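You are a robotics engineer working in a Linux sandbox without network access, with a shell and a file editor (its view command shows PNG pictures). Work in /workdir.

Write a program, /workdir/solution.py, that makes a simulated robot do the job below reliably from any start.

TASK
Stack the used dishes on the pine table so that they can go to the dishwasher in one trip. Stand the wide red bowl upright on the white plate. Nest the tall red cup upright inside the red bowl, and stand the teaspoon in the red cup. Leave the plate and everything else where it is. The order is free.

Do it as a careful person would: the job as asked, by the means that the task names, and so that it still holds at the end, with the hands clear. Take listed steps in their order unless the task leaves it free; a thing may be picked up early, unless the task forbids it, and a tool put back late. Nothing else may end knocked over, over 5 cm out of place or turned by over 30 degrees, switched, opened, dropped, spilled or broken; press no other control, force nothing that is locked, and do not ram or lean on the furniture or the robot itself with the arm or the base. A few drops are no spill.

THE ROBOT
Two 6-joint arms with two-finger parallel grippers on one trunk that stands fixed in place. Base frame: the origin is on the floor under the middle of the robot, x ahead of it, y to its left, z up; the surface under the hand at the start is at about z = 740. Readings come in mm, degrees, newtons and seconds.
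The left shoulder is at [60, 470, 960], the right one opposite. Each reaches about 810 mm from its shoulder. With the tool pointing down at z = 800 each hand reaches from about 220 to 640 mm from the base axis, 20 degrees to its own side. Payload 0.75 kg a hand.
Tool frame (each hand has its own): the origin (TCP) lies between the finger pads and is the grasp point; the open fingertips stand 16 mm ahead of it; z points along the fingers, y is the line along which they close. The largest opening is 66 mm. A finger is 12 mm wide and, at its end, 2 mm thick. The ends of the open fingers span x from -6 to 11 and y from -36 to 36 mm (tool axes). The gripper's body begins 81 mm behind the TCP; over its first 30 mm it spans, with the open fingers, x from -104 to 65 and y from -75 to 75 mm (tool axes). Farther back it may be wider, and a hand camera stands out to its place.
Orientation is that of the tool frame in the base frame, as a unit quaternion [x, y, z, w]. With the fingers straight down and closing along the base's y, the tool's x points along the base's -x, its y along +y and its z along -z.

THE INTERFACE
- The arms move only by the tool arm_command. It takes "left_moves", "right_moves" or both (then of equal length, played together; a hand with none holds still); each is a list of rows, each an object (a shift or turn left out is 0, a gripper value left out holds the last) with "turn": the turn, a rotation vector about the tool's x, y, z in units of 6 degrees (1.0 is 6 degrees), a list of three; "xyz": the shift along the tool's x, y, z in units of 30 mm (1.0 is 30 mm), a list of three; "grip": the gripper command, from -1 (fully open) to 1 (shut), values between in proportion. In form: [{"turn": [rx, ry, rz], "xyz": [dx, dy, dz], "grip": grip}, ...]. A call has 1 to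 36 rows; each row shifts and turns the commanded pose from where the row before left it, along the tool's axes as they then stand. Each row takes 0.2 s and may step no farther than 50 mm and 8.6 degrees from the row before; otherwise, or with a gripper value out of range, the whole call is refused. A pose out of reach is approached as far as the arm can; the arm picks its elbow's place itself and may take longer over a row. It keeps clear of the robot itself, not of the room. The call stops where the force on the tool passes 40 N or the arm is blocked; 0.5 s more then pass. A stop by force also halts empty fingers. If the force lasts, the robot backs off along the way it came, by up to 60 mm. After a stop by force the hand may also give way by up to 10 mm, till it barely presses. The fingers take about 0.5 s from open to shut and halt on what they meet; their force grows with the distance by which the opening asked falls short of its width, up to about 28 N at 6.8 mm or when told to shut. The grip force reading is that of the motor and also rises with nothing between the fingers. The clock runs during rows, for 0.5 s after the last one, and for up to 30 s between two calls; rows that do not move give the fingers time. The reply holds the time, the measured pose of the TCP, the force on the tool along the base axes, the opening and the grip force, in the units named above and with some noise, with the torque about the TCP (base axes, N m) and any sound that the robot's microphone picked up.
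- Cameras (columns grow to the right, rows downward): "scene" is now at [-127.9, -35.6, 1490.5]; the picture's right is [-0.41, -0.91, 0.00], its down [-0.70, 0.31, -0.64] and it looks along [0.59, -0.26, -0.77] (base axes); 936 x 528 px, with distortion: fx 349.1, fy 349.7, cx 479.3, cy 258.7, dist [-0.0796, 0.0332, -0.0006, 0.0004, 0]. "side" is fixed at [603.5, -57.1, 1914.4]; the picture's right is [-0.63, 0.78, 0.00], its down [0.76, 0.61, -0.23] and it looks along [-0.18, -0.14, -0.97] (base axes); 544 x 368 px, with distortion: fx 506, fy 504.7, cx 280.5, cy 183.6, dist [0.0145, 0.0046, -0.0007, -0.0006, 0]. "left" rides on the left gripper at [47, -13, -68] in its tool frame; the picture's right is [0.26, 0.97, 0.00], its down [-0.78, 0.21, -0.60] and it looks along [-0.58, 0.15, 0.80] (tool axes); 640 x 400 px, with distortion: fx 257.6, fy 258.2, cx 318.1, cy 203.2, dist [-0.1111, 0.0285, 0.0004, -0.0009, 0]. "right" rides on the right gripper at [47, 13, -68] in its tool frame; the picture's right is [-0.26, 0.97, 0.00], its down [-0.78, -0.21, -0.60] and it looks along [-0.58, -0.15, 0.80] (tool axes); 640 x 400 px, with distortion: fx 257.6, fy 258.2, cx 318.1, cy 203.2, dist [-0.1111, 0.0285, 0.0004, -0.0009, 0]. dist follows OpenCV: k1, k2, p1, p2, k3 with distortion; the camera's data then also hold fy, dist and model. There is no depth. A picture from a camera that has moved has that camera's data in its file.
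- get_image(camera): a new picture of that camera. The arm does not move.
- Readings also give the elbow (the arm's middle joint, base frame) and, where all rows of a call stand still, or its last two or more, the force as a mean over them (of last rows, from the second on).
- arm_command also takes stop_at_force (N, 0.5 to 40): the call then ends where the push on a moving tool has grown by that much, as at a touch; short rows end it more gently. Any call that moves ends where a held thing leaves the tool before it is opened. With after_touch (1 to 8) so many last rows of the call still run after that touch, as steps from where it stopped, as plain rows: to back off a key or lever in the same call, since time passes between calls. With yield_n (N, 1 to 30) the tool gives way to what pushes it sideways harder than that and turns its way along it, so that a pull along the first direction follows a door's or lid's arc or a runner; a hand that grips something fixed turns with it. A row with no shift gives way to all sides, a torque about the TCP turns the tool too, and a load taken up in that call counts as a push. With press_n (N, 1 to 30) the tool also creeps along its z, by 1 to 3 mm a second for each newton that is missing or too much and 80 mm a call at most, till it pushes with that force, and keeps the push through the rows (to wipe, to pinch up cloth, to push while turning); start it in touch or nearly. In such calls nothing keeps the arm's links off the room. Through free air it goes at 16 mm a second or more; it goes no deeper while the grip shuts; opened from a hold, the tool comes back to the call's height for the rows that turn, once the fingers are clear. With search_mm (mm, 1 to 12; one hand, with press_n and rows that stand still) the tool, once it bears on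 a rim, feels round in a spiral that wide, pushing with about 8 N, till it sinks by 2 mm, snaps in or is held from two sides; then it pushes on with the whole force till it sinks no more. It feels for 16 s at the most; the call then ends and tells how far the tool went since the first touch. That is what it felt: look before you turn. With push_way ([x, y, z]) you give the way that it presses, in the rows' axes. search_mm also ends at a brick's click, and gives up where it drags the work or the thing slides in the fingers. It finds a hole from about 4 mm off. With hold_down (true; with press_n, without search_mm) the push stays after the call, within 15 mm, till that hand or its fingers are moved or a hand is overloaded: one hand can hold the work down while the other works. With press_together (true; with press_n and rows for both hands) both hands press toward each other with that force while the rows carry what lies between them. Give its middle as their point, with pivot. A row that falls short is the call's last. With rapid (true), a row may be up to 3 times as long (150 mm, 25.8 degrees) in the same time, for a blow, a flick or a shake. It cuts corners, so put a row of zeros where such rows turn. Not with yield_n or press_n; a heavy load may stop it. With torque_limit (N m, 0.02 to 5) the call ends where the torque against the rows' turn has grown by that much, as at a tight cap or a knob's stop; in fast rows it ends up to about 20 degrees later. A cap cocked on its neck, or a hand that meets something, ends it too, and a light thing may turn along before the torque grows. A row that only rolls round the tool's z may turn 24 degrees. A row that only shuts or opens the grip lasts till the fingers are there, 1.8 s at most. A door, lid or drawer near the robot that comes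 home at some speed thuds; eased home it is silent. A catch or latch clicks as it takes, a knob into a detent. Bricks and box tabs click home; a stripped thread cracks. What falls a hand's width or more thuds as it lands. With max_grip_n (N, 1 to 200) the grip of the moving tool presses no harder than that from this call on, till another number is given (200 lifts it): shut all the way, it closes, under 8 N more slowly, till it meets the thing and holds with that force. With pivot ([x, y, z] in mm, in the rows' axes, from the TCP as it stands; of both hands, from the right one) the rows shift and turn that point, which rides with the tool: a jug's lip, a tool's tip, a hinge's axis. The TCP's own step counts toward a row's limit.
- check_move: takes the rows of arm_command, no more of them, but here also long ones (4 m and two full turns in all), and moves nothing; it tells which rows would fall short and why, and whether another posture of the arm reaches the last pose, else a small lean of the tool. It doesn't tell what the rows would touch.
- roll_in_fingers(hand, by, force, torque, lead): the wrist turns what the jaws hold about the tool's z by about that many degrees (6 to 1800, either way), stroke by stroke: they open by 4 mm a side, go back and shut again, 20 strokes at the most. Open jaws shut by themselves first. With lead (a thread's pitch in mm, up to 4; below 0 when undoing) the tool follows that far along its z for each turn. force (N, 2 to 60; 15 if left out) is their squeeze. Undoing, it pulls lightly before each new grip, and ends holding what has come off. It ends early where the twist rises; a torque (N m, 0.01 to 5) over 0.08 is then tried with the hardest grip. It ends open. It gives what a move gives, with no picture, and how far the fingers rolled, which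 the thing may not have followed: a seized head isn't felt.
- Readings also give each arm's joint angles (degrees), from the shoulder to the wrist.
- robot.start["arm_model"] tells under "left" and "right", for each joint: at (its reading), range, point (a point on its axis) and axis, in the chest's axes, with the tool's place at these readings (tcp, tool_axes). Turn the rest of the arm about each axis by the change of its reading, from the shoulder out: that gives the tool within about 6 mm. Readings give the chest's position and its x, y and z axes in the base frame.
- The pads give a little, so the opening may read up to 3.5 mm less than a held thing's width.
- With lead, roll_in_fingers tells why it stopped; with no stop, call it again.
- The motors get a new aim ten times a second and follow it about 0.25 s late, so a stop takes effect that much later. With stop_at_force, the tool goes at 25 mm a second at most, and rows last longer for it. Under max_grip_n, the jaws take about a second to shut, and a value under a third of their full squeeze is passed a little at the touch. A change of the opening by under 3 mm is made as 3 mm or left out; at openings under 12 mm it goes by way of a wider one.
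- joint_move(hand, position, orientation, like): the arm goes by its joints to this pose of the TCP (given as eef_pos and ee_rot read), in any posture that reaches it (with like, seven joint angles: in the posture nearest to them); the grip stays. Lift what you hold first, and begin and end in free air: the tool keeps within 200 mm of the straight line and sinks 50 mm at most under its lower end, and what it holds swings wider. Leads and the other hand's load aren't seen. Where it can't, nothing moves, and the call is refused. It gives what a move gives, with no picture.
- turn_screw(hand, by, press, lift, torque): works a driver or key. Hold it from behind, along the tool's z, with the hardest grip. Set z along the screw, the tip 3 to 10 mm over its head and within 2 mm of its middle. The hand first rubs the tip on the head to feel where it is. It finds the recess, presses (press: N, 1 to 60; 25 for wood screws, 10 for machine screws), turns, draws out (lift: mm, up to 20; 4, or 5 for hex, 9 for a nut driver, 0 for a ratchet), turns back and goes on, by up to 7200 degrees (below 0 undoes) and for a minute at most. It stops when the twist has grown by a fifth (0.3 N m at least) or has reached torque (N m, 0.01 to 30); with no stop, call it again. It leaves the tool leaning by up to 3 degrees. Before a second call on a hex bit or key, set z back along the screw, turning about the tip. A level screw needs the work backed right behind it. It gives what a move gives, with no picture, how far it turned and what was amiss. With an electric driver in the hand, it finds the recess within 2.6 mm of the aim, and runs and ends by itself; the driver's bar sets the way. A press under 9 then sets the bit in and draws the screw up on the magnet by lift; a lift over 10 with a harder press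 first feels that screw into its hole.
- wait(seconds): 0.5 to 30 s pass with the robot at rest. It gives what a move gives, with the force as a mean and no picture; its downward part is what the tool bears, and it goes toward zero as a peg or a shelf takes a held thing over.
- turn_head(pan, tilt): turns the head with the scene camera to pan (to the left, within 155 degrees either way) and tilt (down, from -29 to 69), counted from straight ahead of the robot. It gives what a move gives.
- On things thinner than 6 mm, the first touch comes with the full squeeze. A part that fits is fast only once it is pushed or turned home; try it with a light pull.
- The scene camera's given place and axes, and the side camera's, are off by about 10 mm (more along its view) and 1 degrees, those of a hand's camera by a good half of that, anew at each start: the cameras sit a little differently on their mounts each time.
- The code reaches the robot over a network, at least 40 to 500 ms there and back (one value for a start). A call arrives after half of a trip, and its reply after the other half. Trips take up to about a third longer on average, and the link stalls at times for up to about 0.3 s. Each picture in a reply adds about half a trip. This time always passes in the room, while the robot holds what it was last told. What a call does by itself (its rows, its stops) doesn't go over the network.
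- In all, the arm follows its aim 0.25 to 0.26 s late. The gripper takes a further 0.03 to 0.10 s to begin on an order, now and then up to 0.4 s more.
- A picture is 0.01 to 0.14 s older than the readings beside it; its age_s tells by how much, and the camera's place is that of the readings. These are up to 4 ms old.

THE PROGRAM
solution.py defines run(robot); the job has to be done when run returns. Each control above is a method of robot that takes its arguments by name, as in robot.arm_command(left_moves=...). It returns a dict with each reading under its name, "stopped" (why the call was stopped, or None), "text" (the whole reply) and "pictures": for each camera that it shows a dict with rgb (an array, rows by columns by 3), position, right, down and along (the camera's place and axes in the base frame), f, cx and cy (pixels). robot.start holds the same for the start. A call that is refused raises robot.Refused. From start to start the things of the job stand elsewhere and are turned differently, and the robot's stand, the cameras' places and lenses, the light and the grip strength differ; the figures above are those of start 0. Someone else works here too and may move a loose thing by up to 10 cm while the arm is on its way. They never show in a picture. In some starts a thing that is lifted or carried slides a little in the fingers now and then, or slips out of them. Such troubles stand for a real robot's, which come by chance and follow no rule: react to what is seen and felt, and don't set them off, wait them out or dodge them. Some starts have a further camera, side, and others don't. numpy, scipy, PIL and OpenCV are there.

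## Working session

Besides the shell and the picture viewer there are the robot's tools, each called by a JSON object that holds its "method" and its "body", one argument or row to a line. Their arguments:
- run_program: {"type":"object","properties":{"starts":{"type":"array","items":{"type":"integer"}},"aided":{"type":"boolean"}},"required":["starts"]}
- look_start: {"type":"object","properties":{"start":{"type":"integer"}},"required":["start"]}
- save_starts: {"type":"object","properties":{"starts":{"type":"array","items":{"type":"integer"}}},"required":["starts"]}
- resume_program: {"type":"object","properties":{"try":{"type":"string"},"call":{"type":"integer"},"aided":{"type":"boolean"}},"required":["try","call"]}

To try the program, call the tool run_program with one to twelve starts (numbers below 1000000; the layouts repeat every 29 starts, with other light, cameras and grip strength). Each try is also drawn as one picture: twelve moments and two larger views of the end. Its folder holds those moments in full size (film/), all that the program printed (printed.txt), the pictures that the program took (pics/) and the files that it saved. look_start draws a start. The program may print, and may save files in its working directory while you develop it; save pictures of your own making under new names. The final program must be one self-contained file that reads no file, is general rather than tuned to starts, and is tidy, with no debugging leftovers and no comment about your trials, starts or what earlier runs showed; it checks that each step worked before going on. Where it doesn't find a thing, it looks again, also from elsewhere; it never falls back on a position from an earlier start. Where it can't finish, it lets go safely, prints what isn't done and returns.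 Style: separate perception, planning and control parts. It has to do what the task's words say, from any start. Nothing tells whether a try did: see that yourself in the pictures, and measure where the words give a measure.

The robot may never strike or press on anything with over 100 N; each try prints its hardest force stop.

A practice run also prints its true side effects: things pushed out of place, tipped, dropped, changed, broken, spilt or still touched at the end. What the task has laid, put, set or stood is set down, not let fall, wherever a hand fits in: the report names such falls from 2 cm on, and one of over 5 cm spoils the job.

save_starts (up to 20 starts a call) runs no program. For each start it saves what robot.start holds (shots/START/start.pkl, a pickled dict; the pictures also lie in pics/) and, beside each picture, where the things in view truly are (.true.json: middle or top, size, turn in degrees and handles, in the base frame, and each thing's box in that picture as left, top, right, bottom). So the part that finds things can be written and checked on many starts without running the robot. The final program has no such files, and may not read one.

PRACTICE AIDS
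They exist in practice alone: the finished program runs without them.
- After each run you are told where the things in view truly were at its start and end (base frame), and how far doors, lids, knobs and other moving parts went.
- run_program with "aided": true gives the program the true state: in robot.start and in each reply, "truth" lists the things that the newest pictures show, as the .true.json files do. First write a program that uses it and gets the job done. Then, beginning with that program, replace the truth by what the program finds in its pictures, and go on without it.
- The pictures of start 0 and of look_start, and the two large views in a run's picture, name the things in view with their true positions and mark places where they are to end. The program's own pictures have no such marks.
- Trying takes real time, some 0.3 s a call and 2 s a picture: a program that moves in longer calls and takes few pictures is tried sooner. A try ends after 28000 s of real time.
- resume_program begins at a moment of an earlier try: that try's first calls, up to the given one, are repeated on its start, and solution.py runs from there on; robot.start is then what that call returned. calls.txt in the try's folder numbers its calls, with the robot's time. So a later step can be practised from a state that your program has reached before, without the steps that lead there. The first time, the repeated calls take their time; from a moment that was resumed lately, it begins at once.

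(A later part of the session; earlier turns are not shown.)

```bash
cd /workdir && sed -n 330,610p src/p2_perception.py
```

```text
                                + [np.array(dish.doubt)[[2, 2, 2, 0, 0, 1]] for dish in dishes])
        prior = np.diag(np.r_[np.zeros(known), 1 / spread**2])
        prior[:known, :known] = self.information
        mean = np.r_[self.state, np.zeros(len(spread))]
        guess = mean.copy()
        for i, view_turn in enumerate(turns or []):
            guess[known + 6 * i:known + 6 * i + 3] = view_turn

        def arrange():
            slopes = []
            for i, view in enumerate(views):
                own = slice(known + 6 * i, known + 6 * i + 6)
                slopes.append(np.zeros((6, len(guess))))
                slopes[i][:, :known], slopes[i][:, own] = self.place(view, guess[:known]), np.eye(6)
                view.pose = twist_about(view.eye, guess[own]) @ view.pose
            return slopes, [replace(dish, pose=twist_about(dish.foot, twist) @ dish.pose)
                            for dish, twist in zip(dishes, guess[first_dish:].reshape(-1, 6))]

        slopes, fitted = arrange()
        for reach in reaches:
            matches = {(i, j): find_edges(view, dish, fitted[:j] + fitted[j + 1:], reach)
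                       for (i, view), (j, dish) in product(enumerate(views), enumerate(fitted))}
            for _ in range(3):
                normal, pull = prior.copy(), prior @ (mean - guess)
                counts = np.zeros((len(dishes), 2))
                for (i, j), edges in matches.items():
                    world = carry(fitted[j].pose, edges.points)
                    pixels = views[i].project(world)
                    error = np.sum((pixels - edges.pixels) * edges.normals, 1)
                    gain = np.stack([np.sum((views[i].project(world + 0.1 * axis) - pixels) * edges.normals, 1)
                                     for axis in (X, Y, Z)], 1) / 0.1
                    rows = -np.c_[np.radians(np.cross(world - views[i].eye, gain)), gain] @ slopes[i]
                    rows[:, first_dish + 6 * j:first_dish + 6 * j + 6] = \
                        np.c_[np.radians(np.cross(world - fitted[j].foot, gain)), gain]
                    noise = np.hypot(0.15 * reach, 0.4 * np.linalg.norm(gain, axis=1))
                    weight = 0.25 / (noise**2 + error**2 / 4)
                    normal += rows.T @ (rows * weight[:, None])
                    pull -= rows.T @ (error * weight)
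                    counts[j] += np.sum(np.abs(error) < 3 * noise), edges.expected
                guess = guess + np.linalg.solve(normal, pull)
                slopes, fitted = arrange()

        surprise = (guess - mean) @ prior @ (guess - mean)
        if learn and counts[:, 0].sum() > 0.75 * counts[:, 1].sum() and surprise < 60:
            self.state = guess[:known]
            self.information = np.linalg.inv(np.linalg.inv(normal)[:known, :known])
        return fitted, counts


def agreement(views, shape, others, poses):
    """The likeness of a dish in each of the poses, summed over the views."""
    return sum(likeness(view, evidence(view, shape, others), shape, poses) for view in views)


def guess_dish(views, shape, found, last):
    """The likeliest place of a dish: where it was, on its support, or anywhere on the table."""
    poses = shift(grid(np.arange(200, 900, 10), span(650, 10), [TABLE_Z]))
    bonus = np.zeros(len(poses))
    support = found.get(SUPPORT.get(shape))
    if support is not None:
        apart = np.linalg.norm(poses[:, :3, 3] - support.foot, axis=1) > support.shape.rim + shape.radii[0] - 10
        seats = shift(support.foot + grid(span(30, 6), span(30, 6), [SEAT[shape]]))
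        poses, bonus = np.r_[poses[apart], seats], np.r_[bonus[apart], np.full(len(seats), 0.05)]
    if last is not None:
        poses, bonus = np.r_[poses, [last.pose]], np.r_[bonus, 0.35]
    scores = agreement(views, shape, list(found.values()), poses) + bonus
    best = poses[np.argmax(scores)]
    if scores.max() < 0.3:
        return None
    return Dish(shape, best) if best[2, 3] < TABLE_Z + 2 else Dish(shape, best, (30, 5, 5))


def tumbled_guesses(views, shape, others):
    """A few likely poses of a dish that may lean or lie in any way."""
    layers = [evidence(view, shape, others) for view in views]

    def poses(rows):
        """From the place of the middle and the turn about x and y."""
        return shift(rows[:, :3]) @ spin(np.c_[rows[:, 3:], 0 * rows[:, 0]]) @ shift(-shape.height / 2 * Z)

    def score(rows):
        trials = poses(rows)
        sunk = np.maximum(TABLE_Z - carry(trials, shape.skin())[..., 2].min(1), 0)
        return sum(likeness(view, layer, shape, trials) for view, layer in zip(views, layers)) - 0.02 * sunk

    middles = grid(np.arange(200, 900, 16), span(650, 16), TABLE_Z + np.arange(35, 260, 16))
    red = sum(sample(evidence(view, shape, [], 2.0), view.project(middles)) for view in views)
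    middles = middles[np.argsort(-red)[:min(np.sum(red > max(0.6 * red.max(), 0.5)), 700)]]
    if not len(middles):
        return []
    tilts = grid(span(110, 22), span(110, 22))
    trials = [np.c_[middles, np.tile(tilt, (len(middles), 1))] for tilt in tilts[np.linalg.norm(tilts, axis=1) < 115]]
    rows = np.array([rows[np.argmax(score(rows))] for rows in trials])
    guesses = []
    for row in rows[np.argsort(-score(rows))]:
        if len(guesses) < 4 and all(angle_between(poses(row[None])[0, :3, 2], guess.pose[:3, 2]) > 40 for guess in guesses):
            guesses.append(Dish(shape, poses(climb(score, row, [6, 6, 6, 7, 7], 2)[0][None])[0], (15, 15, 15)))
    return guesses


def confirmed(rig, views, guesses, learn):
    """The guessed dishes whose outlines fit, by their shapes, each with its share of matching points."""
    fitted, counts = rig.fit(views, guesses, learn) if guesses else ([], [])
    return {dish.shape: (dish, matched / expected) for dish, (matched, expected) in zip(fitted, counts)
            if matched > max(0.6 * expected, 15)}


def find_dishes(rig, views, last, held=None, needed=()):
    """The dishes that the views show, given where they were and which one is in a hand.

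    A needed dish that is in none of the usual poses is also looked for in any other.
    """
    found = {held.shape: held} if held else {}
    for shape in (PLATE, BOWL, CUP):
        if shape not in found:
            dish = guess_dish(views, shape, found, last.get(shape))
            if dish is not None:
                found[shape] = dish
    found = {shape: dish for shape, (dish, _) in confirmed(rig, views, list(found.values()), True).items()}
    for shape in (BOWL, CUP):
        if shape in needed and shape not in found:
            others = list(found.values())
            fits = [confirmed(rig, views, others + [guess], False).get(shape) for guess in tumbled_guesses(views, shape, others)]
            if any(fits):
                found[shape] = max(filter(None, fits), key=lambda fit: fit[1])[0]
    return {shape: dish if held and shape is held.shape else replace(dish, pose=shift(dish.foot) @ upright_to(dish.pose[:3, 2]))
            for shape, dish in found.items()}


# ---- The table and the other things on it --------------------------------------------

FLOOR_PLAN = grid(np.arange(170, 1000, 10), span(800, 10), [TABLE_Z]).reshape(83, -1, 3)


def witnesses(views, points, dishes):
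    """For each point: how many views show bare wood behind it, and how many something unknown."""
    votes = np.zeros((2,) + points.shape[:-1])
    for view in views:
        known = np.max([view.maps["robot"], view.maps["red"]] + [view.silhouette(dish, 8) for dish in dishes], 0)
        pixels = view.project(points)
        wood = sample(view.maps["wood"], pixels) > 0.5
        votes += wood, ~wood & (sample(known, pixels) < 0.3) & view.shows(pixels)
    return votes


def find_table(wood, unknown):
    """For each cell of the floor plan, how far it lies inside the table's edge."""
    bare = cv2.morphologyEx(((wood >= 3) & (wood > 2 * unknown)).astype(np.uint8), cv2.MORPH_OPEN, np.ones((5, 5)))
    outlines, _ = cv2.findContours(bare, cv2.RETR_EXTERNAL, cv2.CHAIN_APPROX_SIMPLE)
    if not outlines:
        raise Trouble("the table is not in view")
    table = cv2.fillConvexPoly(0 * bare, cv2.convexHull(max(outlines, key=cv2.contourArea)), 1)
    return 10 * cv2.distanceTransform(np.pad(table, 1), cv2.DIST_L2, 5)[1:-1, 1:-1]


def find_clutter(views, table, dishes):
    """Points that fill the other things on the table: what two views show and none sees through."""
    cells = FLOOR_PLAN + np.arange(20, 121, 10)[:, None, None, None] * Z
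    wood, unknown = witnesses(views, cells, dishes)
    filled = ((wood == 0) & (unknown >= 2) & (table > 0)).astype(np.uint8)
    filled = np.array([cv2.morphologyEx(level, cv2.MORPH_OPEN, np.ones((3, 3))) for level in filled])
    filled[2:] = np.cumprod(filled[2:], 0)  # nothing floats
    return cKDTree(cells[filled > 0]) if filled.any() else None


# ---- The spoon: a thin grey thing that differs from what lies to both sides of it ---

def spoon_likeness(view, poses, margin):
    """How well a spoon in each of the poses agrees with a view; margin (mm) is the slack allowed."""
    x = np.r_[2:96:6, 99:140:5]
    half, z = resample(SPOON[:, 1:], SPOON[:, 0], x).T
    seen = inverse(view.pose) @ poses
    centres = carry(seen, np.c_[x, 0 * x, z])
    pixels = view.pixels(centres)
    along = unit(pixels[..., -1:, :] - pixels[..., :1, :])
    across = along[..., ::-1] * [1, -1]
    scale = view.focus[0] / np.maximum(centres[..., 2:], 1)
    width = np.abs(np.sum((view.pixels(carry(seen, np.c_[x, half, z])) - pixels) * across, -1, keepdims=True))
    width = np.maximum(width, 0.3 * half[:, None] * scale)
    slack = margin * scale + 1.5
    outer = [sample(view.maps["tone"], pixels + sign * (width + slack) * across) for sign in (-1, 1)]
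    inner = [sample(view.maps["tone"], pixels + sign * 0.6 * width * across) for sign in (-1, 1)]

    def differs(a, b):
        return a[..., 2] * np.tanh(np.linalg.norm(a[..., :2] - b[..., :2], axis=-1))

    score = sum(np.minimum(differs(a, outer[0]), differs(a, outer[1])) for a in inner) / 2
    ends = sum(differs(inner[0][..., k, :], sample(view.maps["tone"], pixels[..., k, :]
                                                   + sign * (slack + 2 * scale)[..., k, :] * along[..., 0, :]))
               for k, sign in ((0, -1), (-1, 1)))
    return (np.sum(score * view.shows(pixels, 6), -1) + 1.5 * ends) / (len(x) + 3)


def lying_spoon(rows):
    """Poses of a spoon on the table, from the place of its middle and its heading."""
    rows = np.asarray(rows, float)
    return shift(rows * [1, 1, 0] + TABLE_Z * Z) @ turn(Z, rows[..., 2]) @ shift(-SPOON_MIDDLE)


def lying_likeness(view, poses, margin):
    """The likeness of a spoon on the table; unlike the table's edge, it has wood on both sides."""
    flanks = [sample(view.maps["wood"], view.project(carry(poses, SPOON * [1, sign, 0] + 12 * sign * Y))).mean(-1)
              for sign in (-1, 1)]
    return spoon_likeness(view, poses, margin) * ramp(np.minimum(*flanks), 0.1, 0.35)


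def refine_spoon(views, pose, reach=8.0):
    """The best pose of a spoon that lies on the table near the given one, and its likeness."""
    start = np.r_[carry(pose, SPOON_MIDDLE[None])[0, :2], np.degrees(np.arctan2(pose[1, 0], pose[0, 0]))]
    for margin, step, rounds in ((3.0, reach / 2, 2), (1.0, 1.0, 2)):
        start, score = climb(lambda rows: sum(lying_likeness(view, lying_spoon(rows), margin) for view in views),
                             start, [step] * 3, rounds)
    return lying_spoon(start), score


def find_spoon(views, table, refuted=()):
    """The pose of the spoon on the table and its likeness, trying every grey spot in reach as its bowl.

    Refuted poses, where a close look showed no spoon, count for less.
    """
    def trust(poses):
        points = carry(poses, spoon_points())
        near = [np.linalg.norm(points - carry(pose, spoon_points()), axis=-1).max(-1) < 30 for pose in refuted]
        return (points[..., 0].mean(-1) > PLATFORM_FRONT) * 0.7 ** sum(near)

    cells = cv2.resize(FLOOR_PLAN, None, fx=2.5, fy=2.5) + 10 * Z
    inside = cv2.resize(cv2.dilate(table, np.ones((5, 5))), None, fx=2.5, fy=2.5) > 0
    inside &= (cells[..., 0] > PLATFORM_FRONT) & (np.hypot(cells[..., 0], np.abs(cells[..., 1]) - 250) < 850)
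    spots = []
    for view in views:
        pixels = view.project(cells)
        grey, wood = sample(view.maps["tone"], pixels)[..., 2], sample(view.maps["wood"], pixels)
        spot = cv2.GaussianBlur(grey, (0, 0), 2) - cv2.GaussianBlur(grey, (0, 0), 6)
        spot *= (spot == cv2.dilate(spot, np.ones((9, 9)))) & (cv2.blur(wood, (25, 25)) > 0.3) & inside
        spots += list(cells.reshape(-1, 3)[np.argsort(-spot, axis=None)[:15]])
    poses = shift(np.array(spots))[:, None] @ turn(Z, np.arange(0, 360, 3.0)) @ shift([-118, 0, -10])
    scores = [trust(poses) * lying_likeness(view, poses, 5.0) for view in views]
    guesses = {(k, np.argmax(score[k])) for score in (*scores, sum(scores)) for k in np.argsort(-score.max(1))[:3]}
    fits = [refine_spoon(views, poses[guess]) for guess in sorted(guesses)]
    return max(((pose, trust(pose) * score) for pose, score in fits), key=lambda found: found[1])


def find_held_spoon(views, tool, grip, opening):
    """How the tool holds the spoon, which may have swung, slid and rolled since it took the grip."""
    hold = carry(grip, PINCH[None])[0, 0]
    heading = spin(rotvec_of(inverse(grip)))

    def held(rows, roll):
        swing, yaw, slide, sideways, deeper = rows.T
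        return shift(PINCH + np.c_[0 * swing, sideways, -deeper]) @ turn(Y, swing) @ heading @ turn(Z, yaw) \
            @ turn(X, roll) @ shift(-np.c_[hold + slide, 0 * slide, np.interp(hold + slide, SPOON[:, 0], SPOON[:, 2])])

    def score(rows, roll, margin):
        return sum(spoon_likeness(view, tool @ held(rows, roll), margin) for view in views) \
            - np.abs(rows) @ [0.006, 0.008, 0.005, 0.01, 0.005] - 0.02 * np.maximum(rows[:, 2], 0)

    best = grip, 0.0
    trials = grid(span(24, 2), span(10, 2), [-10, -5, 0], [0], [0, 4])
    for roll in (0, 180) if opening > 5 else (90, 270):  # pinched by its edges or by its faces
        start = trials[np.argmax(score(trials, roll, 4.0))]
        row, value = climb(lambda rows: score(rows, roll, 2.0), start, [1, 1, 2, 1, 1], 2)
        best = max(best, (inverse(held(row[None], roll)[0]), value), key=lambda found: found[1])
    return best


def floor_cover(view, cup):
    """How much of the cup's dark floor is covered; a spoon there mirrors the bright wall. None if hidden."""
    floor = grid(span(CUP.floor_radius, 2), span(CUP.floor_radius, 2), [CUP.floor_height])
    floor = floor[np.hypot(*floor[:, :2].T) < CUP.floor_radius - 5]
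    eye = cup.local(view.eye)
    at_mouth = floor + (eye - floor) * (CUP.height - CUP.floor_height) / (eye[2] - CUP.floor_height)
    in_sight = np.hypot(*at_mouth[:, :2].T) < CUP.rim - 6
    if in_sight.mean() < 0.6:
        return None
    red = sample(view.image[..., 0], view.project(carry(cup.pose, floor[in_sight])))
    return np.mean(red > 1.6 * np.percentile(red, 25) + 8)
```

```bash
cd /workdir && cat src/p3_planning.py
```

```text
# ======================================================================================
# Planning
# ======================================================================================

OPENING = {BOWL: 44.0, CUP: 36.0}
GRIP_DEPTH = {BOWL: 10.0, CUP: 10.0}  # how far the TCP goes below the rim
SPOON_OPENING, SPOON_RELEASE = 26.0, 16.0
SPOON_HOVER = 160.0  # how far above its place in the cup the spoon is checked
SPOON_SWOOP = np.array([[130.0, 0, 145], [30, 0, 100]])  # on this way down, a spoon that hangs trails its tip
APPROACH = 60.0  # how far from a grasp the hand stops to look


def rim_grips(shape, most):
    """Tool poses, in a dish's frame, that pinch its rim at +x, and how far each leans along the rim."""
    height = shape.height - GRIP_DEPTH[shape]
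    wall = shift([shape.radius(height) - WALL / 2, 0, height]) @ turn(Y, 180 + np.degrees(np.arctan(shape.slope(height))))
    flip, lean = grid([-90, 90], span(most, 15)).T
    return wall @ turn(Z, flip) @ turn(Y, lean) @ shift(-PAD_X * X), np.abs(lean)


def rim_way(shape, grip):
    """The direction, in a dish's frame, in which the hand slides off the rim."""
    up_the_wall = unit(unit(grip[..., :3, 3] * [1, 1, 0]) * shape.slope(shape.height - GRIP_DEPTH[shape]) + Z)
    return unit(up_the_wall - grip[..., :3, 2])


def spoon_grips(hold, leans, rolls=(0,)):
    """Tool poses, in the spoon's frame, that straddle the handle with a fingertip on the table.

    The pads meet at hold from the handle's end; the tool leans along the handle and rolls round it.
    """
    flip, lean, roll = grid([0, 180], leans, rolls).T
    tool = shift([hold, 0, np.interp(hold, SPOON[:, 0], SPOON[:, 2])]) @ turn(X, roll) @ turn(Y, 180 - lean) \
        @ turn(Z, flip) @ shift([-PAD_X, 0, -FINGER[0, 0]])
    lowest = carry(tool, finger_points(SPOON_OPENING))[..., 2].min(1)
    return turn(X, roll) @ shift((lowest / -np.cos(np.radians(roll)))[:, None] * Z) @ turn(X, -roll) @ tool


END_GRIPS = spoon_grips(18.0, (30, 35, 40, 45))  # from these the spoon can be lowered into the cup
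MIDDLE_GRIPS = spoon_grips(72.0, span(45, 7.5), span(24, 8))  # these only move it on the table


def spoon_in_cup(grip, slant):
    """The pose, in the cup's frame, at which a hanging spoon is best let go, and how far it then falls."""
    along = unit(SPOON_TIP - carry(grip, PINCH[None])[0])
    across = unit(np.cross(along, grip[:3, 2] + 0.01 * grip[:3, 0]))
    at_tip = shift(SPOON_TIP)
    at_tip[:3, :3] = np.c_[along, across, np.cross(along, across)]
    offset, fall = grid(span(16, 2), np.arange(8, 41, 2)).T
    poses = shift(np.c_[offset, 0 * fall, CUP.floor_height + fall]) @ turn(Y, 90 + slant) @ inverse(at_tip)
    spoon = carry(poses, spoon_points())
    wall = CUP.radius(spoon[..., 2]) - WALL - np.hypot(spoon[..., 0], spoon[..., 1])
    hand = CUP.distance(carry(poses @ grip, finger_points(SPOON_RELEASE, 1.5)))
    room = np.minimum(wall.min(-1) - 2, hand.min(-1))
    best = np.argmax(np.where(np.abs(offset) < 9 + abs(slant), np.minimum(room, 4) * 20 + 0.3 * room - fall, -np.inf))
    return poses[best], fall[best]


@dataclass
class Transfer:
    """How one hand takes a thing and sets it down. Tool poses are in the thing's frame."""

    side: str
    grip: np.ndarray
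    standoff: np.ndarray
    goal: np.ndarray  # the thing's pose at the end
    sweep: np.ndarray  # joint angles that the arm passes on the way
    merit: float


class Planner:
    """Finds grasps, viewpoints and routes that the arms can reach and that touch nothing."""

    EASY_LOW, EASY_HIGH = np.array([-170, -98, 36, -168, 10, -168]), np.array([170, 64, 150, 168, 120, 168])

    def __init__(self, rig):
        self.rig = rig
        self.variety = 0.0  # how far choices stray from the best, so that what has failed is not repeated
        self.random = np.random.default_rng(0)

    def vary(self, scores):
        return scores + self.variety * self.random.standard_normal(np.shape(scores))

    def ease(self, joints):
        """By how many degrees joint angles keep within the range where the arm moves well."""
        return np.nan_to_num(np.minimum(joints - self.EASY_LOW, self.EASY_HIGH - joints).min(-1), nan=-99)

    def hull(self, side, joints):
        """Balls that cover an arm with its hand."""
        balls = np.r_[HAND_BALLS, [[0, y, z, 24] for y in (-36, 0, 36) for z in (-5, -45)]]
        hand = as_balls(carry(self.rig.hand_pose(side, joints), balls[:, :3]), balls[:, 3])
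        return np.concatenate([hand, self.rig.kinematics[side].links(joints)], -2)

    def apart(self, side, joints, other_joints):
        """Least distance from an arm to the other one in any of its postures."""
        other = self.hull(other_side(side), np.atleast_2d(other_joints)).reshape(-1, 4)
        balls = np.nan_to_num(self.hull(side, joints))
        distance, nearest = cKDTree(other[:, :3]).query(balls[..., :3])
        return (distance - balls[..., 3] - other[nearest, 3]).min(-1)

    def room(self, side, joints, scene, opening=None, load=None):
        """Clearance of an arm from the trunk, the table and the scene, with its fingers and load if given."""
        tool = self.rig.hand_pose(side, joints)
        hand = HAND_BALLS if opening is None else np.r_[HAND_BALLS, as_balls(finger_points(opening))]
        hand = as_balls(carry(tool, hand[:, :3]), hand[:, 3])
        held = [as_balls(load.points(tool))] if load else []
        balls = np.concatenate([hand, *held, self.rig.kinematics[side].links(joints)[..., 3:, :]], -2)
        return np.nan_to_num(np.min([(hand[..., 0] - hand[..., 3]).min(-1) - TRUNK_FRONT,
                                     (balls[..., 2] - balls[..., 3]).min(-1) - TABLE_Z, scene.clearance(balls)], 0))

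    def merit(self, side, poses, scene, opening, held=None):
        """How good it is to work at each pose of the tool; below zero it is not possible.

        The fingers may touch the dish that is given as held, or without one the table, but nothing else.
        """
        joints = self.rig.joints_for(side, poses)
        merit = np.minimum(self.ease(joints), 25)
        fit = merit > 0
        points = carry(poses[fit], finger_points(opening))
        fingers = scene.without(held).clearance(as_balls(points))
        if held is not None:
            fingers = np.minimum(fingers, points[..., 2].min(-1) - TABLE_Z)
        merit[fit] = np.minimum(merit[fit], np.minimum(self.room(side, joints[fit], scene) - 8, 2 * (fingers - 3)))
        return merit

    def route(self, side, poses, scene, opening, load=None, other_joints=None, margin=35):
        """Joint angles along the poses, raised where something is in the way; None if there is no way."""
        lifts = np.arange(0, 301, 20.0)
        joints = self.rig.joints_for(side, shift(lifts[:, None, None] * Z) @ poses)
        room = self.room(side, joints, scene, opening, load)
        if other_joints is not None:
            room = np.minimum(room, self.apart(side, joints, other_joints))
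        ease = self.ease(joints)
        free = (ease > min(ease[0, 0], 0) - 5) & (room >= margin)
        if not free.any(0).all():
            return None
        covered = np.r_[0, np.cumsum(np.linalg.norm(np.diff(poses[:, :2, 3], axis=0), axis=1))]
        needed = lifts[np.argmax(free, 0)]
        levels = np.ceil((needed - 0.7 * np.abs(covered[:, None] - covered)).max(1) / 20).astype(int)
        columns = np.arange(len(poses))
        if not free[levels, columns].all():
            return None
        path = np.r_[joints[:levels[0], 0], joints[levels, columns], joints[:levels[-1], -1][::-1]]
        return path if np.abs(np.diff(path, axis=0)).max() < 25 else None

    def travel(self, side, start, end, scene, opening, other_joints=None, load=None):
        """A way from one posture to another, for an empty hand or for one that holds the spoon."""
        for margin, vias in product((35, 15, 3), ([], [self.home(side)])):
            corners = np.array([start, *vias, end])
            joints = resample(corners, np.linspace(0, 1, len(corners)), np.linspace(0, 1, 41))
            path = self.route(side, self.rig.hand_pose(side, joints), scene, opening, load, other_joints, margin)
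            if path is not None:
                return path
        return None

    def carry_route(self, load, start, end, scene, other_joints=None):
        """A low way from one pose of a held dish to another."""
        poses = blend(start, end, np.linspace(0, 1, 31)) @ load.grip
        return self.route(load.side, poses, scene.without(load.shape), 0, load, other_joints, margin=22)

    # ---- Looking ---------------------------------------------------------------------

    def looking_at(self, side, target, heading, tilt, roll, distance):
        """Joint angles that put the target in the camera's clear view, just over the fingertips."""
        sign = 1 if side == "right" else -1
        sight = [47, 13 * sign, -68] + np.asarray(distance)[..., None] * unit(np.array([-0.3, -0.12 * sign, 0.95]))
        return self.rig.joints_for(side, shift(target) @ turn(Z, heading) @ turn(Y, 180 - np.asarray(tilt))
                                   @ turn(Z, roll) @ shift(-sight))

    def home(self, side):
        """A posture beside the work, from which the hand's camera sees the table."""
        sign = 1 if side == "right" else -1
        return self.rig.kinematics[side].solve(shift([320, -430 * sign, 1090]) @ turn(Z, 80 * sign) @ turn(Y, 160))

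    def viewpoints(self, side, target, distances, scene, other_joints, tilts=(0, 15, 30, 45, 60), rolls=span(60, 30)):
        """Free postures from which a hand's camera sees the target, and where it then is."""
        joints = self.looking_at(side, target, *grid(np.arange(0, 360, 20), tilts, rolls, distances).T)
        joints = joints[self.ease(joints) > 10]
        joints = joints[self.room(side, joints, scene, FULL_OPENING) > 55]
        joints = joints[self.apart(side, joints, other_joints) > 60]
        return joints, carry(self.rig.hand_pose(side, joints), np.array([[47, 0, -68]]))[:, 0]

    def unblocked(self, side, joints, eyes, target):
        """How far an arm keeps from the lines of sight to the target; joints or eyes may be many."""
        hull = self.hull(side, joints)[..., None, :]
        sight = eyes[..., None, None, :] + np.linspace(0, 0.9, 20)[:, None] * (target - eyes)[..., None, None, :]
        return (np.linalg.norm(sight - hull[..., :3], axis=-1) - hull[..., 3]).min((-1, -2))

    def lookout(self, side, joints, target, sweep, scene, head, spots):
        """A posture that shows the target from the side, clear of the other arm's sweep and of the head's view."""
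        options, eyes = self.viewpoints(side, target, (320, 400, 480, 560), scene, sweep, tilts=(30, 45, 60))
        if not len(options):
            return self.home(side)
        score = (np.minimum(self.unblocked(other_side(side), sweep[-1], eyes, target), 50)
                 + 0.4 * sum(np.minimum(self.unblocked(side, options, head, spot), 60) for spot in spots)
                 - np.abs(60 - angle_between(eyes - target, Z)) - 0.08 * np.linalg.norm(eyes - target, axis=1)
                 - 0.05 * np.abs(options - joints).sum(1))
        return options[np.argmax(self.vary(score))]

    def new_viewpoint(self, side, target, used, scene, other_joints):
        """A posture that shows the target and is as unlike the used ones as can be."""
        options, _ = self.viewpoints(side, target, (380, 460), scene, other_joints)
        options = options[(np.abs(options[:, 3]) < 70) & (np.abs(options[:, 5]) < 110)
                          & (self.rig.hand_pose(side, options)[:, 2, 3] > TABLE_Z + 240)]
        if not len(options):
            return self.home(side)
        novelty = np.linalg.norm((options[:, None] - np.array(used)) * [1, 1, 1, 0.7, 1, 0.3], axis=-1).min(1)
        return options[np.argmax(self.vary(novelty))]

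    def views_into(self, cup, scene):
        """For each hand that has one, the posture that best shows the inside of the cup; best first."""
        mouth = cup.foot + CUP.height * Z
        found = []
        for side in SIDES:
            options, eyes = self.viewpoints(side, mouth, (160, 190, 220), scene, self.home(other_side(side)),
                                            tilts=np.arange(0, 46, 7.5), rolls=span(180, 20))
            cost = angle_between(eyes - mouth, Z) + 0.03 * self.vary(np.abs(options - self.home(side))).sum(1)
            if len(options):
                found.append((cost.min(), side, options[np.argmin(cost)]))
        return [(side, joints) for _, side, joints in sorted(found, key=lambda option: option[0])]

    # ---- Dishes ----------------------------------------------------------------------

    def dish_transfer(self, dish, goals, scene):
        """The best way for one hand to take a dish by its rim and stand it at one of the goals, if any."""
        grips, leans = rim_grips(dish.shape, 45 if dish.tilt < 40 else 60)
        standoffs = shift(APPROACH * rim_way(dish.shape, grips)) @ grips
        spins = turn(Z, np.arange(0, 360, 15.0))
        starts = dish.pose @ spins
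        ends = (shift(np.atleast_2d(goals))[:, None] @ spins).reshape(-1, 4, 4)
        swing = np.degrees(np.arccos(np.clip((np.einsum("aij,bij->ab", starts[:, :3, :3], ends[:, :3, :3]) - 1) / 2, -1, 1)))
        uphill = np.clip(starts[:, 2, 0] / 0.3, -1, 1)  # in a leaning dish, what it holds lies on the low side
        rest = scene.without(dish.shape)

        def merits(side, poses, scene):
            return np.min([self.merit(side, poses[:, None] @ tool, scene, OPENING[dish.shape], dish.shape)
                           for tool in (grips, standoffs)], 0)

        options = []
        for side in SIDES:
            table = np.minimum(merits(side, starts, scene)[:, None], merits(side, ends, rest)[None])
            taste = self.vary(12 * uphill)[:, None, None] - 0.04 * swing[..., None] - 0.2 * leans
            score = np.where(table > 0, table + taste, -99)
            options += [(score.flat[k], side, *np.unravel_index(k, score.shape))
                        for k in np.argsort(-score, axis=None)[:12] if score.flat[k] > -99]
        for score, side, a, b, g in sorted(options, reverse=True):
            sweep = self.carry_route(Load(side, dish.shape, grips[g]), starts[a], ends[b], scene)
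            if sweep is not None:
                return Transfer(side, spins[a] @ grips[g], spins[a] @ standoffs[g], ends[b] @ inverse(spins[a]), sweep, score)
        return None

    def dish_landing(self, side, shape, grip, goals, scene, aim):
        """The best upright pose at one of the goals for a held dish, with the tool near its aim."""
        ends = (shift(np.atleast_2d(goals))[:, None] @ turn(Z, np.arange(0, 360, 5.0))).reshape(-1, 4, 4)
        merit = self.merit(side, ends @ grip, scene, OPENING[shape], shape)
        change = inverse(aim) @ ends @ grip
        effort = 0.03 * np.linalg.norm(change[:, :3, 3], axis=1) + 0.1 * np.linalg.norm(rotvec_of(change), axis=1)
        if merit.max() <= 0:
            raise Trouble(f"the {side} hand cannot set the {shape.name} down there")
        return ends[np.argmax(np.where(merit > 0, np.minimum(merit, 8) - effort, -np.inf))]

    def free_spots(self, shape, scene, count):
        """Places on the table where a dish can stand, first those that both hands reach best."""
        spots = scene.spots[scene.clearance(as_balls(carry(shift(scene.spots), shape.skin()))) > 40]
        return spots[np.argsort(np.linalg.norm(spots[:, :2] - [420, 0], axis=1))[:count]]

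    # ---- The spoon -------------------------------------------------------------------

    def table_merit(self, side, poses, scene):
        """The merit of tool poses with the fingertips on the table, and of the way down to them."""
        return np.minimum(*(self.merit(side, shift(height * Z) @ poses, scene, SPOON_OPENING) for height in (0, 45)))

    def cup_merit(self, side, grip, scene, slant=0):
        """Poses at which the spoon may be let go in the cup, and their merits."""
        inside, fall = spoon_in_cup(grip, slant)
        goals = scene.dishes[CUP].pose @ turn(Z, np.arange(0, 360, 10.0)) @ inside
        merit = np.min([self.merit(side, shift(height * Z) @ goals @ grip, scene, SPOON_RELEASE, CUP)
                        for height in (0, 80, SPOON_HOVER)], 0)
        return goals, np.where(merit > 0, np.minimum(merit, 15) - 0.7 * fall - 0.5 * abs(slant), -99)

    def _first_free(self, options, scene, hover):
        """The best of the options (merit, side, grip, goal) for which the spoon can be carried."""
        for merit, side, grip, goal in sorted(options, key=lambda option: -option[0])[:20]:
            start, above, end = self.rig.joints_for(side, np.array([scene.spoon, shift(hover * Z) @ goal, goal]) @ grip)
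            sweep = self.travel(side, start, above, scene, SPOON_RELEASE, load=Load(side, None, grip))
            if sweep is not None:
                return Transfer(side, grip, shift(45 * Z) @ grip, goal, np.r_[sweep, [end]], merit)
        return None

    def _swing(self, side, start, ends):
        joints = self.rig.joints_for(side, np.r_[[start], ends])
        return np.nan_to_num(np.abs(joints[1:] - joints[0]).sum(1))

    def spoon_transfer(self, scene):
        """The best way for one hand to take the spoon from the table into the cup."""
        options = []
        for side in SIDES:
            for grip, pick in zip(END_GRIPS, self.table_merit(side, scene.spoon @ END_GRIPS, scene)):
                if pick > 2:
                    goals, merits = self.cup_merit(side, grip, scene)
                    scores = self.vary(min(pick, 15)) + merits - 0.02 * self._swing(side, scene.spoon @ grip, goals @ grip)
                    options += [(scores[k], side, grip, goals[k]) for k in np.argsort(-scores)[:3] if merits[k] > -99]
        return self._first_free(options, scene, SPOON_HOVER)

    def _nearest(self, load, goals, merits, start):
        """The best of the goals for a spoon that is already in the hand, if any will do."""
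        scores = np.where(merits > -99, merits - 0.4 * self._swing(load.side, start, goals @ load.grip), -np.inf)
        return goals[np.argmax(scores)] if merits.max() > -99 else None

    def cup_landing(self, load, scene, start):
        options = [self.cup_merit(load.side, load.grip, scene, slant) for slant in span(10, 5)]
        return self._nearest(load, *map(np.concatenate, zip(*options)), start)

    def table_landing(self, load, scene, start):
        goals = self.spoon_spots(scene)
        merits = np.min([self.table_merit(load.side, goals @ shift(offset) @ load.grip, scene)
                         for offset in (*SPOON_SWOOP, 0 * Z)], 0)
        return self._nearest(load, goals, np.where(merits > 0, merits, -99), start)

    def spoon_spots(self, scene):
        """Poses in which the spoon can lie free on the table."""
        goals = lying_spoon(np.concatenate([np.c_[scene.spots[:, :2], np.full(len(scene.spots), heading)]
                                            for heading in range(0, 360, 20)]))
        return goals[scene.clearance(as_balls(carry(goals, spoon_points()))) > 35]

    def spoon_relocation(self, scene):
        """A way to lay the spoon elsewhere, so that it can then be taken into the cup."""
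        goals = self.spoon_spots(scene)
        onward = np.full(len(goals), -99.0)
        for side, grip in product(SIDES, END_GRIPS):
            pick = self.table_merit(side, goals @ grip, scene)
            onward = np.maximum(onward, np.where(pick > 8, np.minimum(pick, 18) + self.cup_merit(side, grip, scene)[1].max(), -99))
        goals, onward = goals[onward > -50], onward[onward > -50]
        options = []
        for side in SIDES:
            rolls = np.abs(90 - angle_between(MIDDLE_GRIPS[:, :3, 1], Z))
            picks = self.table_merit(side, scene.spoon @ MIDDLE_GRIPS, scene)
            taste = self.vary(-0.6 * rolls - 0.1 * angle_between(MIDDLE_GRIPS[:, :3, 2], -Z))
            picks = np.where(picks > 0, np.minimum(picks, 15) + taste, -99)
            for g in [g for g in np.argsort(-picks)[:4] if picks[g] > -99]:
                grip = MIDDLE_GRIPS[g]
                merits = self.table_merit(side, goals @ grip, scene)
                scores = picks[g] + np.minimum(merits, 15) + onward - 0.02 * self._swing(side, scene.spoon @ grip, goals @ grip)
                options += [(scores[k], side, grip, goals[k]) for k in np.argsort(-scores)[:5] if merits[k] > 0]
        return self._first_free(options, scene, 45)
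```

```bash
cd /workdir && cat src/p4_control.py src/dev.py src/x5.py
```

```text
# ======================================================================================
# Control
# ======================================================================================

FAST, STEADY, SLOW, CREEP = 36.0, 20.0, 10.0, 4.0  # mm a row
TOUCH = 3.0  # N
STIFFNESS = 1.0  # N for each mm that the command lies beyond the hand
SAG = np.array([0, -0.7, 0, 0, 0, 0])  # degrees by which the joints are aimed off, to bear the arm's weight
HEAD_TILT = 52.0


class Arm:
    """One arm. Poses are where the hand truly is, by the rig's estimate."""

    def __init__(self, body, side):
        self.body, self.side = body, side
        self.kinematics = body.rig.kinematics[side]
        self.command = self.joints  # the joint angles that the motors aim at
        self.trim = SAG  # added to a command, against sag and friction
        self.drifted = False

    def reading(self, name):
        return self.body.readings[f"{self.side}_{name}"]

    @property
    def joints(self):
        return np.array(self.reading("joint angles"))[Kinematics.JOINTS]

    @property
    def pose(self):
        return self.body.rig.hand_pose(self.side, self.joints)

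    @property
    def aim(self):
        """The pose that the hand has last been sent to."""
        return self.body.rig.hand_pose(self.side, self.command - self.trim)

    @property
    def opening(self):
        return self.reading("grip_width")

    def send(self, rows, **options):
        self.body.readings = self.body.robot.arm_command(**{f"{self.side}_moves": rows}, **options)
        if self.body.readings["stopped"] or "out of reach" in self.body.readings["text"]:
            self.abort(self.body.readings["stopped"] or "out of reach")

    def abort(self, reason):
        """A move has ended early: go on from where the arm is."""
        self.command, self.trim, self.drifted = self.joints, np.zeros(6), True
        raise Trouble(f"the {self.side} arm stopped: {reason}")

    def follow(self, waypoints, pace):
        """Move through joint angles, at pace mm a row."""
        if waypoints is None:
            raise Trouble(f"the {self.side} arm has no free way")
        corners = np.r_[[self.command], np.atleast_2d(waypoints) + self.trim]
        if not np.isfinite(corners).all():
            raise Trouble(f"out of the {self.side} arm's reach")
        dense = resample(corners, np.arange(len(corners)), np.linspace(0, len(corners) - 1, 12 * len(corners) - 11))
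        shifts, turns = self._steps(dense)
        effort = np.maximum(np.linalg.norm(shifts, axis=1), 5 * np.linalg.norm(turns, axis=1)) / pace
        effort = np.r_[0, np.cumsum(effort + 1e-6)]
        path = resample(dense, effort, np.linspace(0, effort[-1], int(effort[-1]) + 2))
        rows = [{"xyz": (d / 30).tolist(), "turn": (r / 6).tolist()} for d, r in zip(*self._steps(path))]
        for first in range(0, len(rows), 36):
            self.send(rows[first:first + 36])
        self.command = path[-1]
        miss = inverse(self.aim) @ self.pose
        if np.linalg.norm(miss[:3, 3]) > 50 or np.linalg.norm(rotvec_of(miss)) > 10:
            self.abort("far from its aim")

    def _steps(self, path):
        poses = self.kinematics.forward(path)
        steps = inverse(poses[:-1]) @ poses[1:]
        return steps[:, :3, 3], rotvec_of(steps)

    def line(self, pose, pace):
        """Move the hand in a straight line."""
        self.follow(self.body.rig.joints_for(self.side, blend(self.aim, pose, np.linspace(0.125, 1, 8))), pace)

    def settle(self, pose, tolerance=2.0, tries=4):
        """In free air, trim the command until the readings show the hand at the pose."""
        wanted = self.body.rig.joints_for(self.side, pose)
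        for _ in range(tries):
            miss = inverse(pose) @ self.pose
            if np.linalg.norm(miss[:3, 3]) < tolerance and np.linalg.norm(rotvec_of(miss)) < tolerance:
                return
            self.trim = np.clip(self.trim + 0.8 * (wanted - self.joints), -3, 3)
            self.follow(wanted, SLOW)

    def reach(self, pose, pace=SLOW, **limits):
        self.line(pose, pace)
        self.settle(pose, **limits)

    def touch_down(self):
        """Sink, by some 25 mm at most, until the hand or its load bears lightly on something. Returns how far."""
        before, aim = self.pose, self.aim
        down = self.kinematics.forward(self.command)[:3, :3].T @ -Z
        self.send([{}] * 8, press_n=TOUCH, push_way=down.tolist())
        sunk = before[2, 3] - self.pose[2, 3]
        lowered = self.body.rig.joints_for(self.side, shift(-(sunk + TOUCH / STIFFNESS) * Z) @ aim)
        if np.isfinite(lowered).all():
            self.command = lowered + self.trim
        self.drifted = True
        return sunk

    def renew_command(self):
        """A press moves the motors' aim by an untold amount; in free air, give them a known one."""
        if self.drifted:
            pose = self.kinematics.forward(self.command)
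            self.body.readings = self.body.robot.joint_move(
                hand=self.side, position=pose[:3, 3].tolist(),
                orientation=Rotation.from_matrix(pose[:3, :3]).as_quat().tolist())
            self.drifted = False

    def grip(self, opening):
        self.send([{"grip": 1 - 2 * opening / FULL_OPENING}])

    def shut(self):
        """Close the fingers; if they catch on what the tips rest on, the stop eases the push."""
        try:
            self.grip(0)
        except Trouble:
            self.grip(0)

    def pinches(self):
        """Whether the shut fingers have something thin between them."""
        return 0.6 < self.opening < 12 and self.reading("grip_force") > 10


class Body:
    """The robot with its newest readings, its cameras and the rig that calibrates them."""

    def __init__(self, robot):
        self.robot, self.readings = robot, robot.start
        chest = np.array(robot.start["chest position"])
        self.rig = Rig({side: Kinematics(robot.start["arm_model"][side], chest) for side in SIDES})
        self.arms = {side: Arm(self, side) for side in SIDES}

    def look(self, camera):
        picture = self.robot.get_image(camera=camera)["pictures"][camera]
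        view = View(camera, picture, self.arms[camera].joints if camera in SIDES else None)
        return self.place(view)

    def place(self, view):
        self.rig.place(view)
        balls, fingers = [], []
        for side, arm in self.arms.items():
            balls.append(self.rig.kinematics[side].links(arm.joints))
            if side != view.camera:
                balls.append(as_balls(carry(arm.pose, HAND_BALLS[:, :3]), HAND_BALLS[:, 3]))
            points = finger_points(arm.opening)
            for finger in (points[points[:, 1] * sign >= 0] for sign in (-1, 1)):
                if (carry(inverse(view.pose) @ arm.pose, finger)[:, 2] > 0).all() or side == view.camera:
                    fingers.append(carry(arm.pose, finger))
        view.mark_robot(np.concatenate(balls), fingers)
        return view

    def turn_head(self, pan, tilt):
        self.readings = self.robot.turn_head(pan=pan, tilt=tilt)




# ---------------- development wrapper (not part of the final program) ----------------
import pickle, sys, traceback, time as _time
_run = run
def run(robot):
    np.set_printoptions(suppress=True, precision=1, linewidth=220)
    out = open('out.txt', 'w'); G = globals(); LOG = []; state = {}
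    real_print = print
    def log(*a): real_print(f"[{state['body'].readings['t']:6.1f}]" if 'body' in state else '', *a, file=out, flush=True)
    G['log'] = log
    G['print'] = lambda *a: (real_print(*a), log('PRINT', *a))
    def wrap(owner, name, after=None, before=None):
        f = getattr(owner, name) if not isinstance(owner, dict) else owner[name]
        def g(*a, **k):
            if before: before(*a, **k)
            r = f(*a, **k)
            if after: after(r, *a, **k)
            return r
        if isinstance(owner, dict): owner[name] = g
        else: setattr(owner, name, g)
    wrap(Body, '__init__', after=lambda r, s, *a: state.update(body=s))
    def look(self, camera):
        r = self.robot.get_image(camera=camera); picture = r['pictures'][camera]
        view = View(camera, picture, self.arms[camera].joints if camera in SIDES else None); self.place(view)
        view.n = len(LOG); state['truth'] = r.get('truth')
        pic = {k: v for k, v in picture.items() if k != 'rgb'}
        LOG.append(dict(cam=camera, pic=pic, png=cv2.imencode('.png', np.asarray(picture['rgb'])[:, :, ::-1])[1], q={s: a.joints for s, a in self.arms.items()}, w={s: a.opening for s, a in self.arms.items()},
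                        truth=r.get('truth'), state=self.rig.state.copy(), info=self.rig.information.copy(), t=self.readings['t']))
        return view
    Body.look = look
    def fitted(r, rig, views, dishes, *a, **k):
        tr = {t['name'].split()[-1]: t for t in state.get('truth') or []}
        txt = ''
        for d, c in zip(*r):
            txt += f" | {d.shape.name} {d.foot} t{d.tilt:.1f} {c[0]:.0f}/{c[1]:.0f}"
            if d.shape.name in tr: t = tr[d.shape.name]; txt += f" err{d.pose[:3, 3] + d.pose[:3, 2] * d.shape.height / 2 - t['centre']} T{t.get('tilt')}"
        log('   fit', [(v.camera[0] + str(v.n)) for v in views], 'L' if rig.state is not state.get('old') else '-', txt); state['old'] = rig.state
        for v in views: LOG[v.n].update(pose=v.pose, dishes=[(d.shape.name, d.pose) for d in r[0]], guess=[(d.shape.name, d.pose, d.doubt) for d in dishes])
    wrap(Rig, 'fit', after=fitted)
    def moved(r, arm, way, pace):
        aim = arm.body.rig.hand_pose(arm.side, arm.command - arm.trim); m = inverse(aim) @ arm.pose
        log(f"      {arm.side[0]} pace{pace:.0f} at", arm.pose[:3, 3], 'off', arm.pose[:3, 3] - aim[:3, 3], f"{np.linalg.norm(rotvec_of(m)):.1f}deg", 'F', arm.reading('contact_force'), 'w', arm.opening)
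    wrap(Arm, 'follow', after=moved)
    wrap(Arm, 'grip', after=lambda r, arm, w, **k: log(f"   {arm.side} grip {w} ->", arm.opening, arm.reading('grip_force'), arm.pose[:3, 3], 'F', arm.reading('contact_force')))
    def spoon_txt(pose):
        t = [t for t in state.get('truth') or [] if t['name'] == 'teaspoon']
        c = carry(pose, np.array([[70, 0, 7.]]))[0]
        return f"{c} yaw {np.degrees(np.arctan2(pose[1, 0], pose[0, 0])):.0f} z {carry(pose, spoon_points())[:, 2].min():.0f}" + (f" err{c - t[0]['centre']} T{t[0]['yaw'], t[0]['tilt'], t[0]['foot_top_z']}" if t else '')
    def mark(views, pose):
        for v in views: LOG[v.n].update(spoon=pose, pose=v.pose)
    def found(r, views, *a):
        if r[0] is not None and sys._getframe(2).f_code.co_name not in ('find_spoon', '<genexpr>', '<listcomp>'): log('   spoon', [(v.camera[0] + str(v.n)) for v in views], f'{r[1]:.2f}', spoon_txt(r[0])); mark(views, r[0])
    wrap(G, 'find_spoon', after=found); wrap(G, 'refine_spoon', after=found)
    def heldf(r, views, tool, grip, *a):
        log('   held', [(v.camera[0] + str(v.n)) for v in views], f'{r[1]:.2f}', spoon_txt(tool @ inverse(r[0])), 'change', rotvec_of(grip @ inverse(r[0])), 'hold', carry(r[0], PINCH[None])[0]); mark(views, tool @ inverse(r[0]))
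        for v in views: LOG[v.n].update(tool=tool, grip=grip)
    wrap(G, 'find_held_spoon', after=heldf)
    wrap(G, 'floor_cover', after=lambda r, v, cup: log('   within', [v.camera[0] + str(v.n)], r and round(r, 2), f'off axis {angle_between(v.eye - cup.foot - 146 * Z, Z):.0f}'))
    wrap(Arm, 'touch_down', after=lambda r, arm: log('   touch', arm.pose[:3, 3], arm.reading('contact_force'), 'tips', carry(arm.pose, finger_points(arm.opening))[:, 2].min().round(1)))
    wrap(Trouble, '__init__', before=lambda s, *a: log('TROUBLE', *a))
    for name in [n for n in vars(Job) if callable(vars(Job)[n]) and not n.startswith('_') and n not in ('look', 'travel', 'see_dishes', 'check_hold')]:
        wrap(Job, name, before=lambda s, *a, name=name, **k: log(name, *[getattr(x, 'name', x) for x in a if isinstance(x, (str, Shape, int, float))]))
    if 'dev_hooks' in G: G['dev_hooks'](wrap, log, LOG, state)
    t0 = _time.time()
    try: _run(robot)
    except Exception: log(traceback.format_exc()); real_print('CRASH', traceback.format_exc()[-900:])
    finally:
        log('real time', round(_time.time() - t0), 'pictures', len(LOG))
        pickle.dump(dict(log=LOG, model=robot.start['arm_model'], chest=robot.start['chest position']), open('log.pkl', 'wb'))


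def dev_hooks(wrap, log, LOG, state):
    def work(self):
        self.withdraw(); self.calibrate(); self.survey()
        side = 'left'; arm = self.arms[side]
        home = lying_spoon([430, 215, 0])
        def true_spoon():
            self.look(('scene',))
            t = [t for t in state['truth'] if t['name'] == 'teaspoon'][0]
            return t
        variants = ['cur', 'press', 'press26'] * 4
        for trial in range(22):
            if not variants: break
            try:
                self.load = None; self.withdraw()
                t = true_spoon(); log('TRUE', t)
                self.scene.spoon = lying_spoon([*t['centre'][:2], t['yaw']])
                if t['tilt'] > 90: log('FLIPPED')
                hold = 26.0 if variants[0].endswith('26') else 18.0
                grips = spoon_grips(hold, (35,))
                merits = self.planner.table_merit(side, self.scene.spoon @ grips, self.scene)
                if merits.max() < 5 or np.linalg.norm(self.scene.spoon[:3, 3] - home[:3, 3]) > 90:
                    m = np.minimum(self.planner.table_merit(side, self.scene.spoon @ MIDDLE_GRIPS, self.scene), self.planner.table_merit(side, home @ MIDDLE_GRIPS, self.scene))
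                    m = np.minimum(m, 10) - 0.1 * angle_between(MIDDLE_GRIPS[:, :3, 2], -Z)
                    g = MIDDLE_GRIPS[np.argmax(m)]
                    self.take_spoon(Transfer(side, g, shift(45 * Z) @ g, home, None, 0)); self.carry_spoon(shift(45 * Z) @ home); self.lay_spoon(home)
                    continue
                v = variants.pop(0); g = grips[np.argmax(merits)]
                log('TRIAL', v, 'flip', np.argmax(merits))
                self.travel(side, self.rig.joints_for(side, self.scene.spoon @ shift(45 * Z) @ g))
                self.scene.spoon, _ = refine_spoon(self.look([side]), self.scene.spoon, 8)
                arm.grip(40); arm.reach(shift(14 * Z) @ self.scene.spoon @ g, tolerance=3)
                self.scene.spoon, _ = refine_spoon(self.look([side]), self.scene.spoon, 4)
                arm.grip(SPOON_OPENING); arm.reach(shift(8 * Z) @ self.scene.spoon @ g, tolerance=3)
                arm.touch_down()
                self.load = Load(side, None, g)
                if v == 'cur':
                    arm.line(shift(6 * Z) @ arm.aim, CREEP); arm.shut()
                else:
                    down = arm.kinematics.forward(arm.command)[:3, :3].T @ -Z
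                    arm.grip(14); arm.touch_down(); arm.shut()
                self.look([side]); log('PIC', len(LOG) - 1)
                self.check_hold(); arm.line(shift(45 * Z) @ arm.pose, SLOW); self.check_hold()
                self.look([side]); log('LIFTED', arm.opening, true_spoon())
                here = self.scene.spoon
                up = shift(carry(here, np.array([[60., 0, 0]]))[0] + 170 * Z) @ spin(rotvec_of(here)) @ turn(Y, 90)
                self.carry_spoon(up)
                self.look([side]); log('UP', arm.opening, true_spoon())
                self.carry_spoon(home @ shift(SPOON_SWOOP[0]))
                for offset in (SPOON_SWOOP[1], 45 * Z): arm.line(home @ shift(offset) @ g, SLOW)
                log('BACK', arm.opening); self.lay_spoon(home); log('RESULT ok', v)
            except (Trouble, self.body.robot.Refused) as e:
                log('RESULT', e)
    Job.work = work
```

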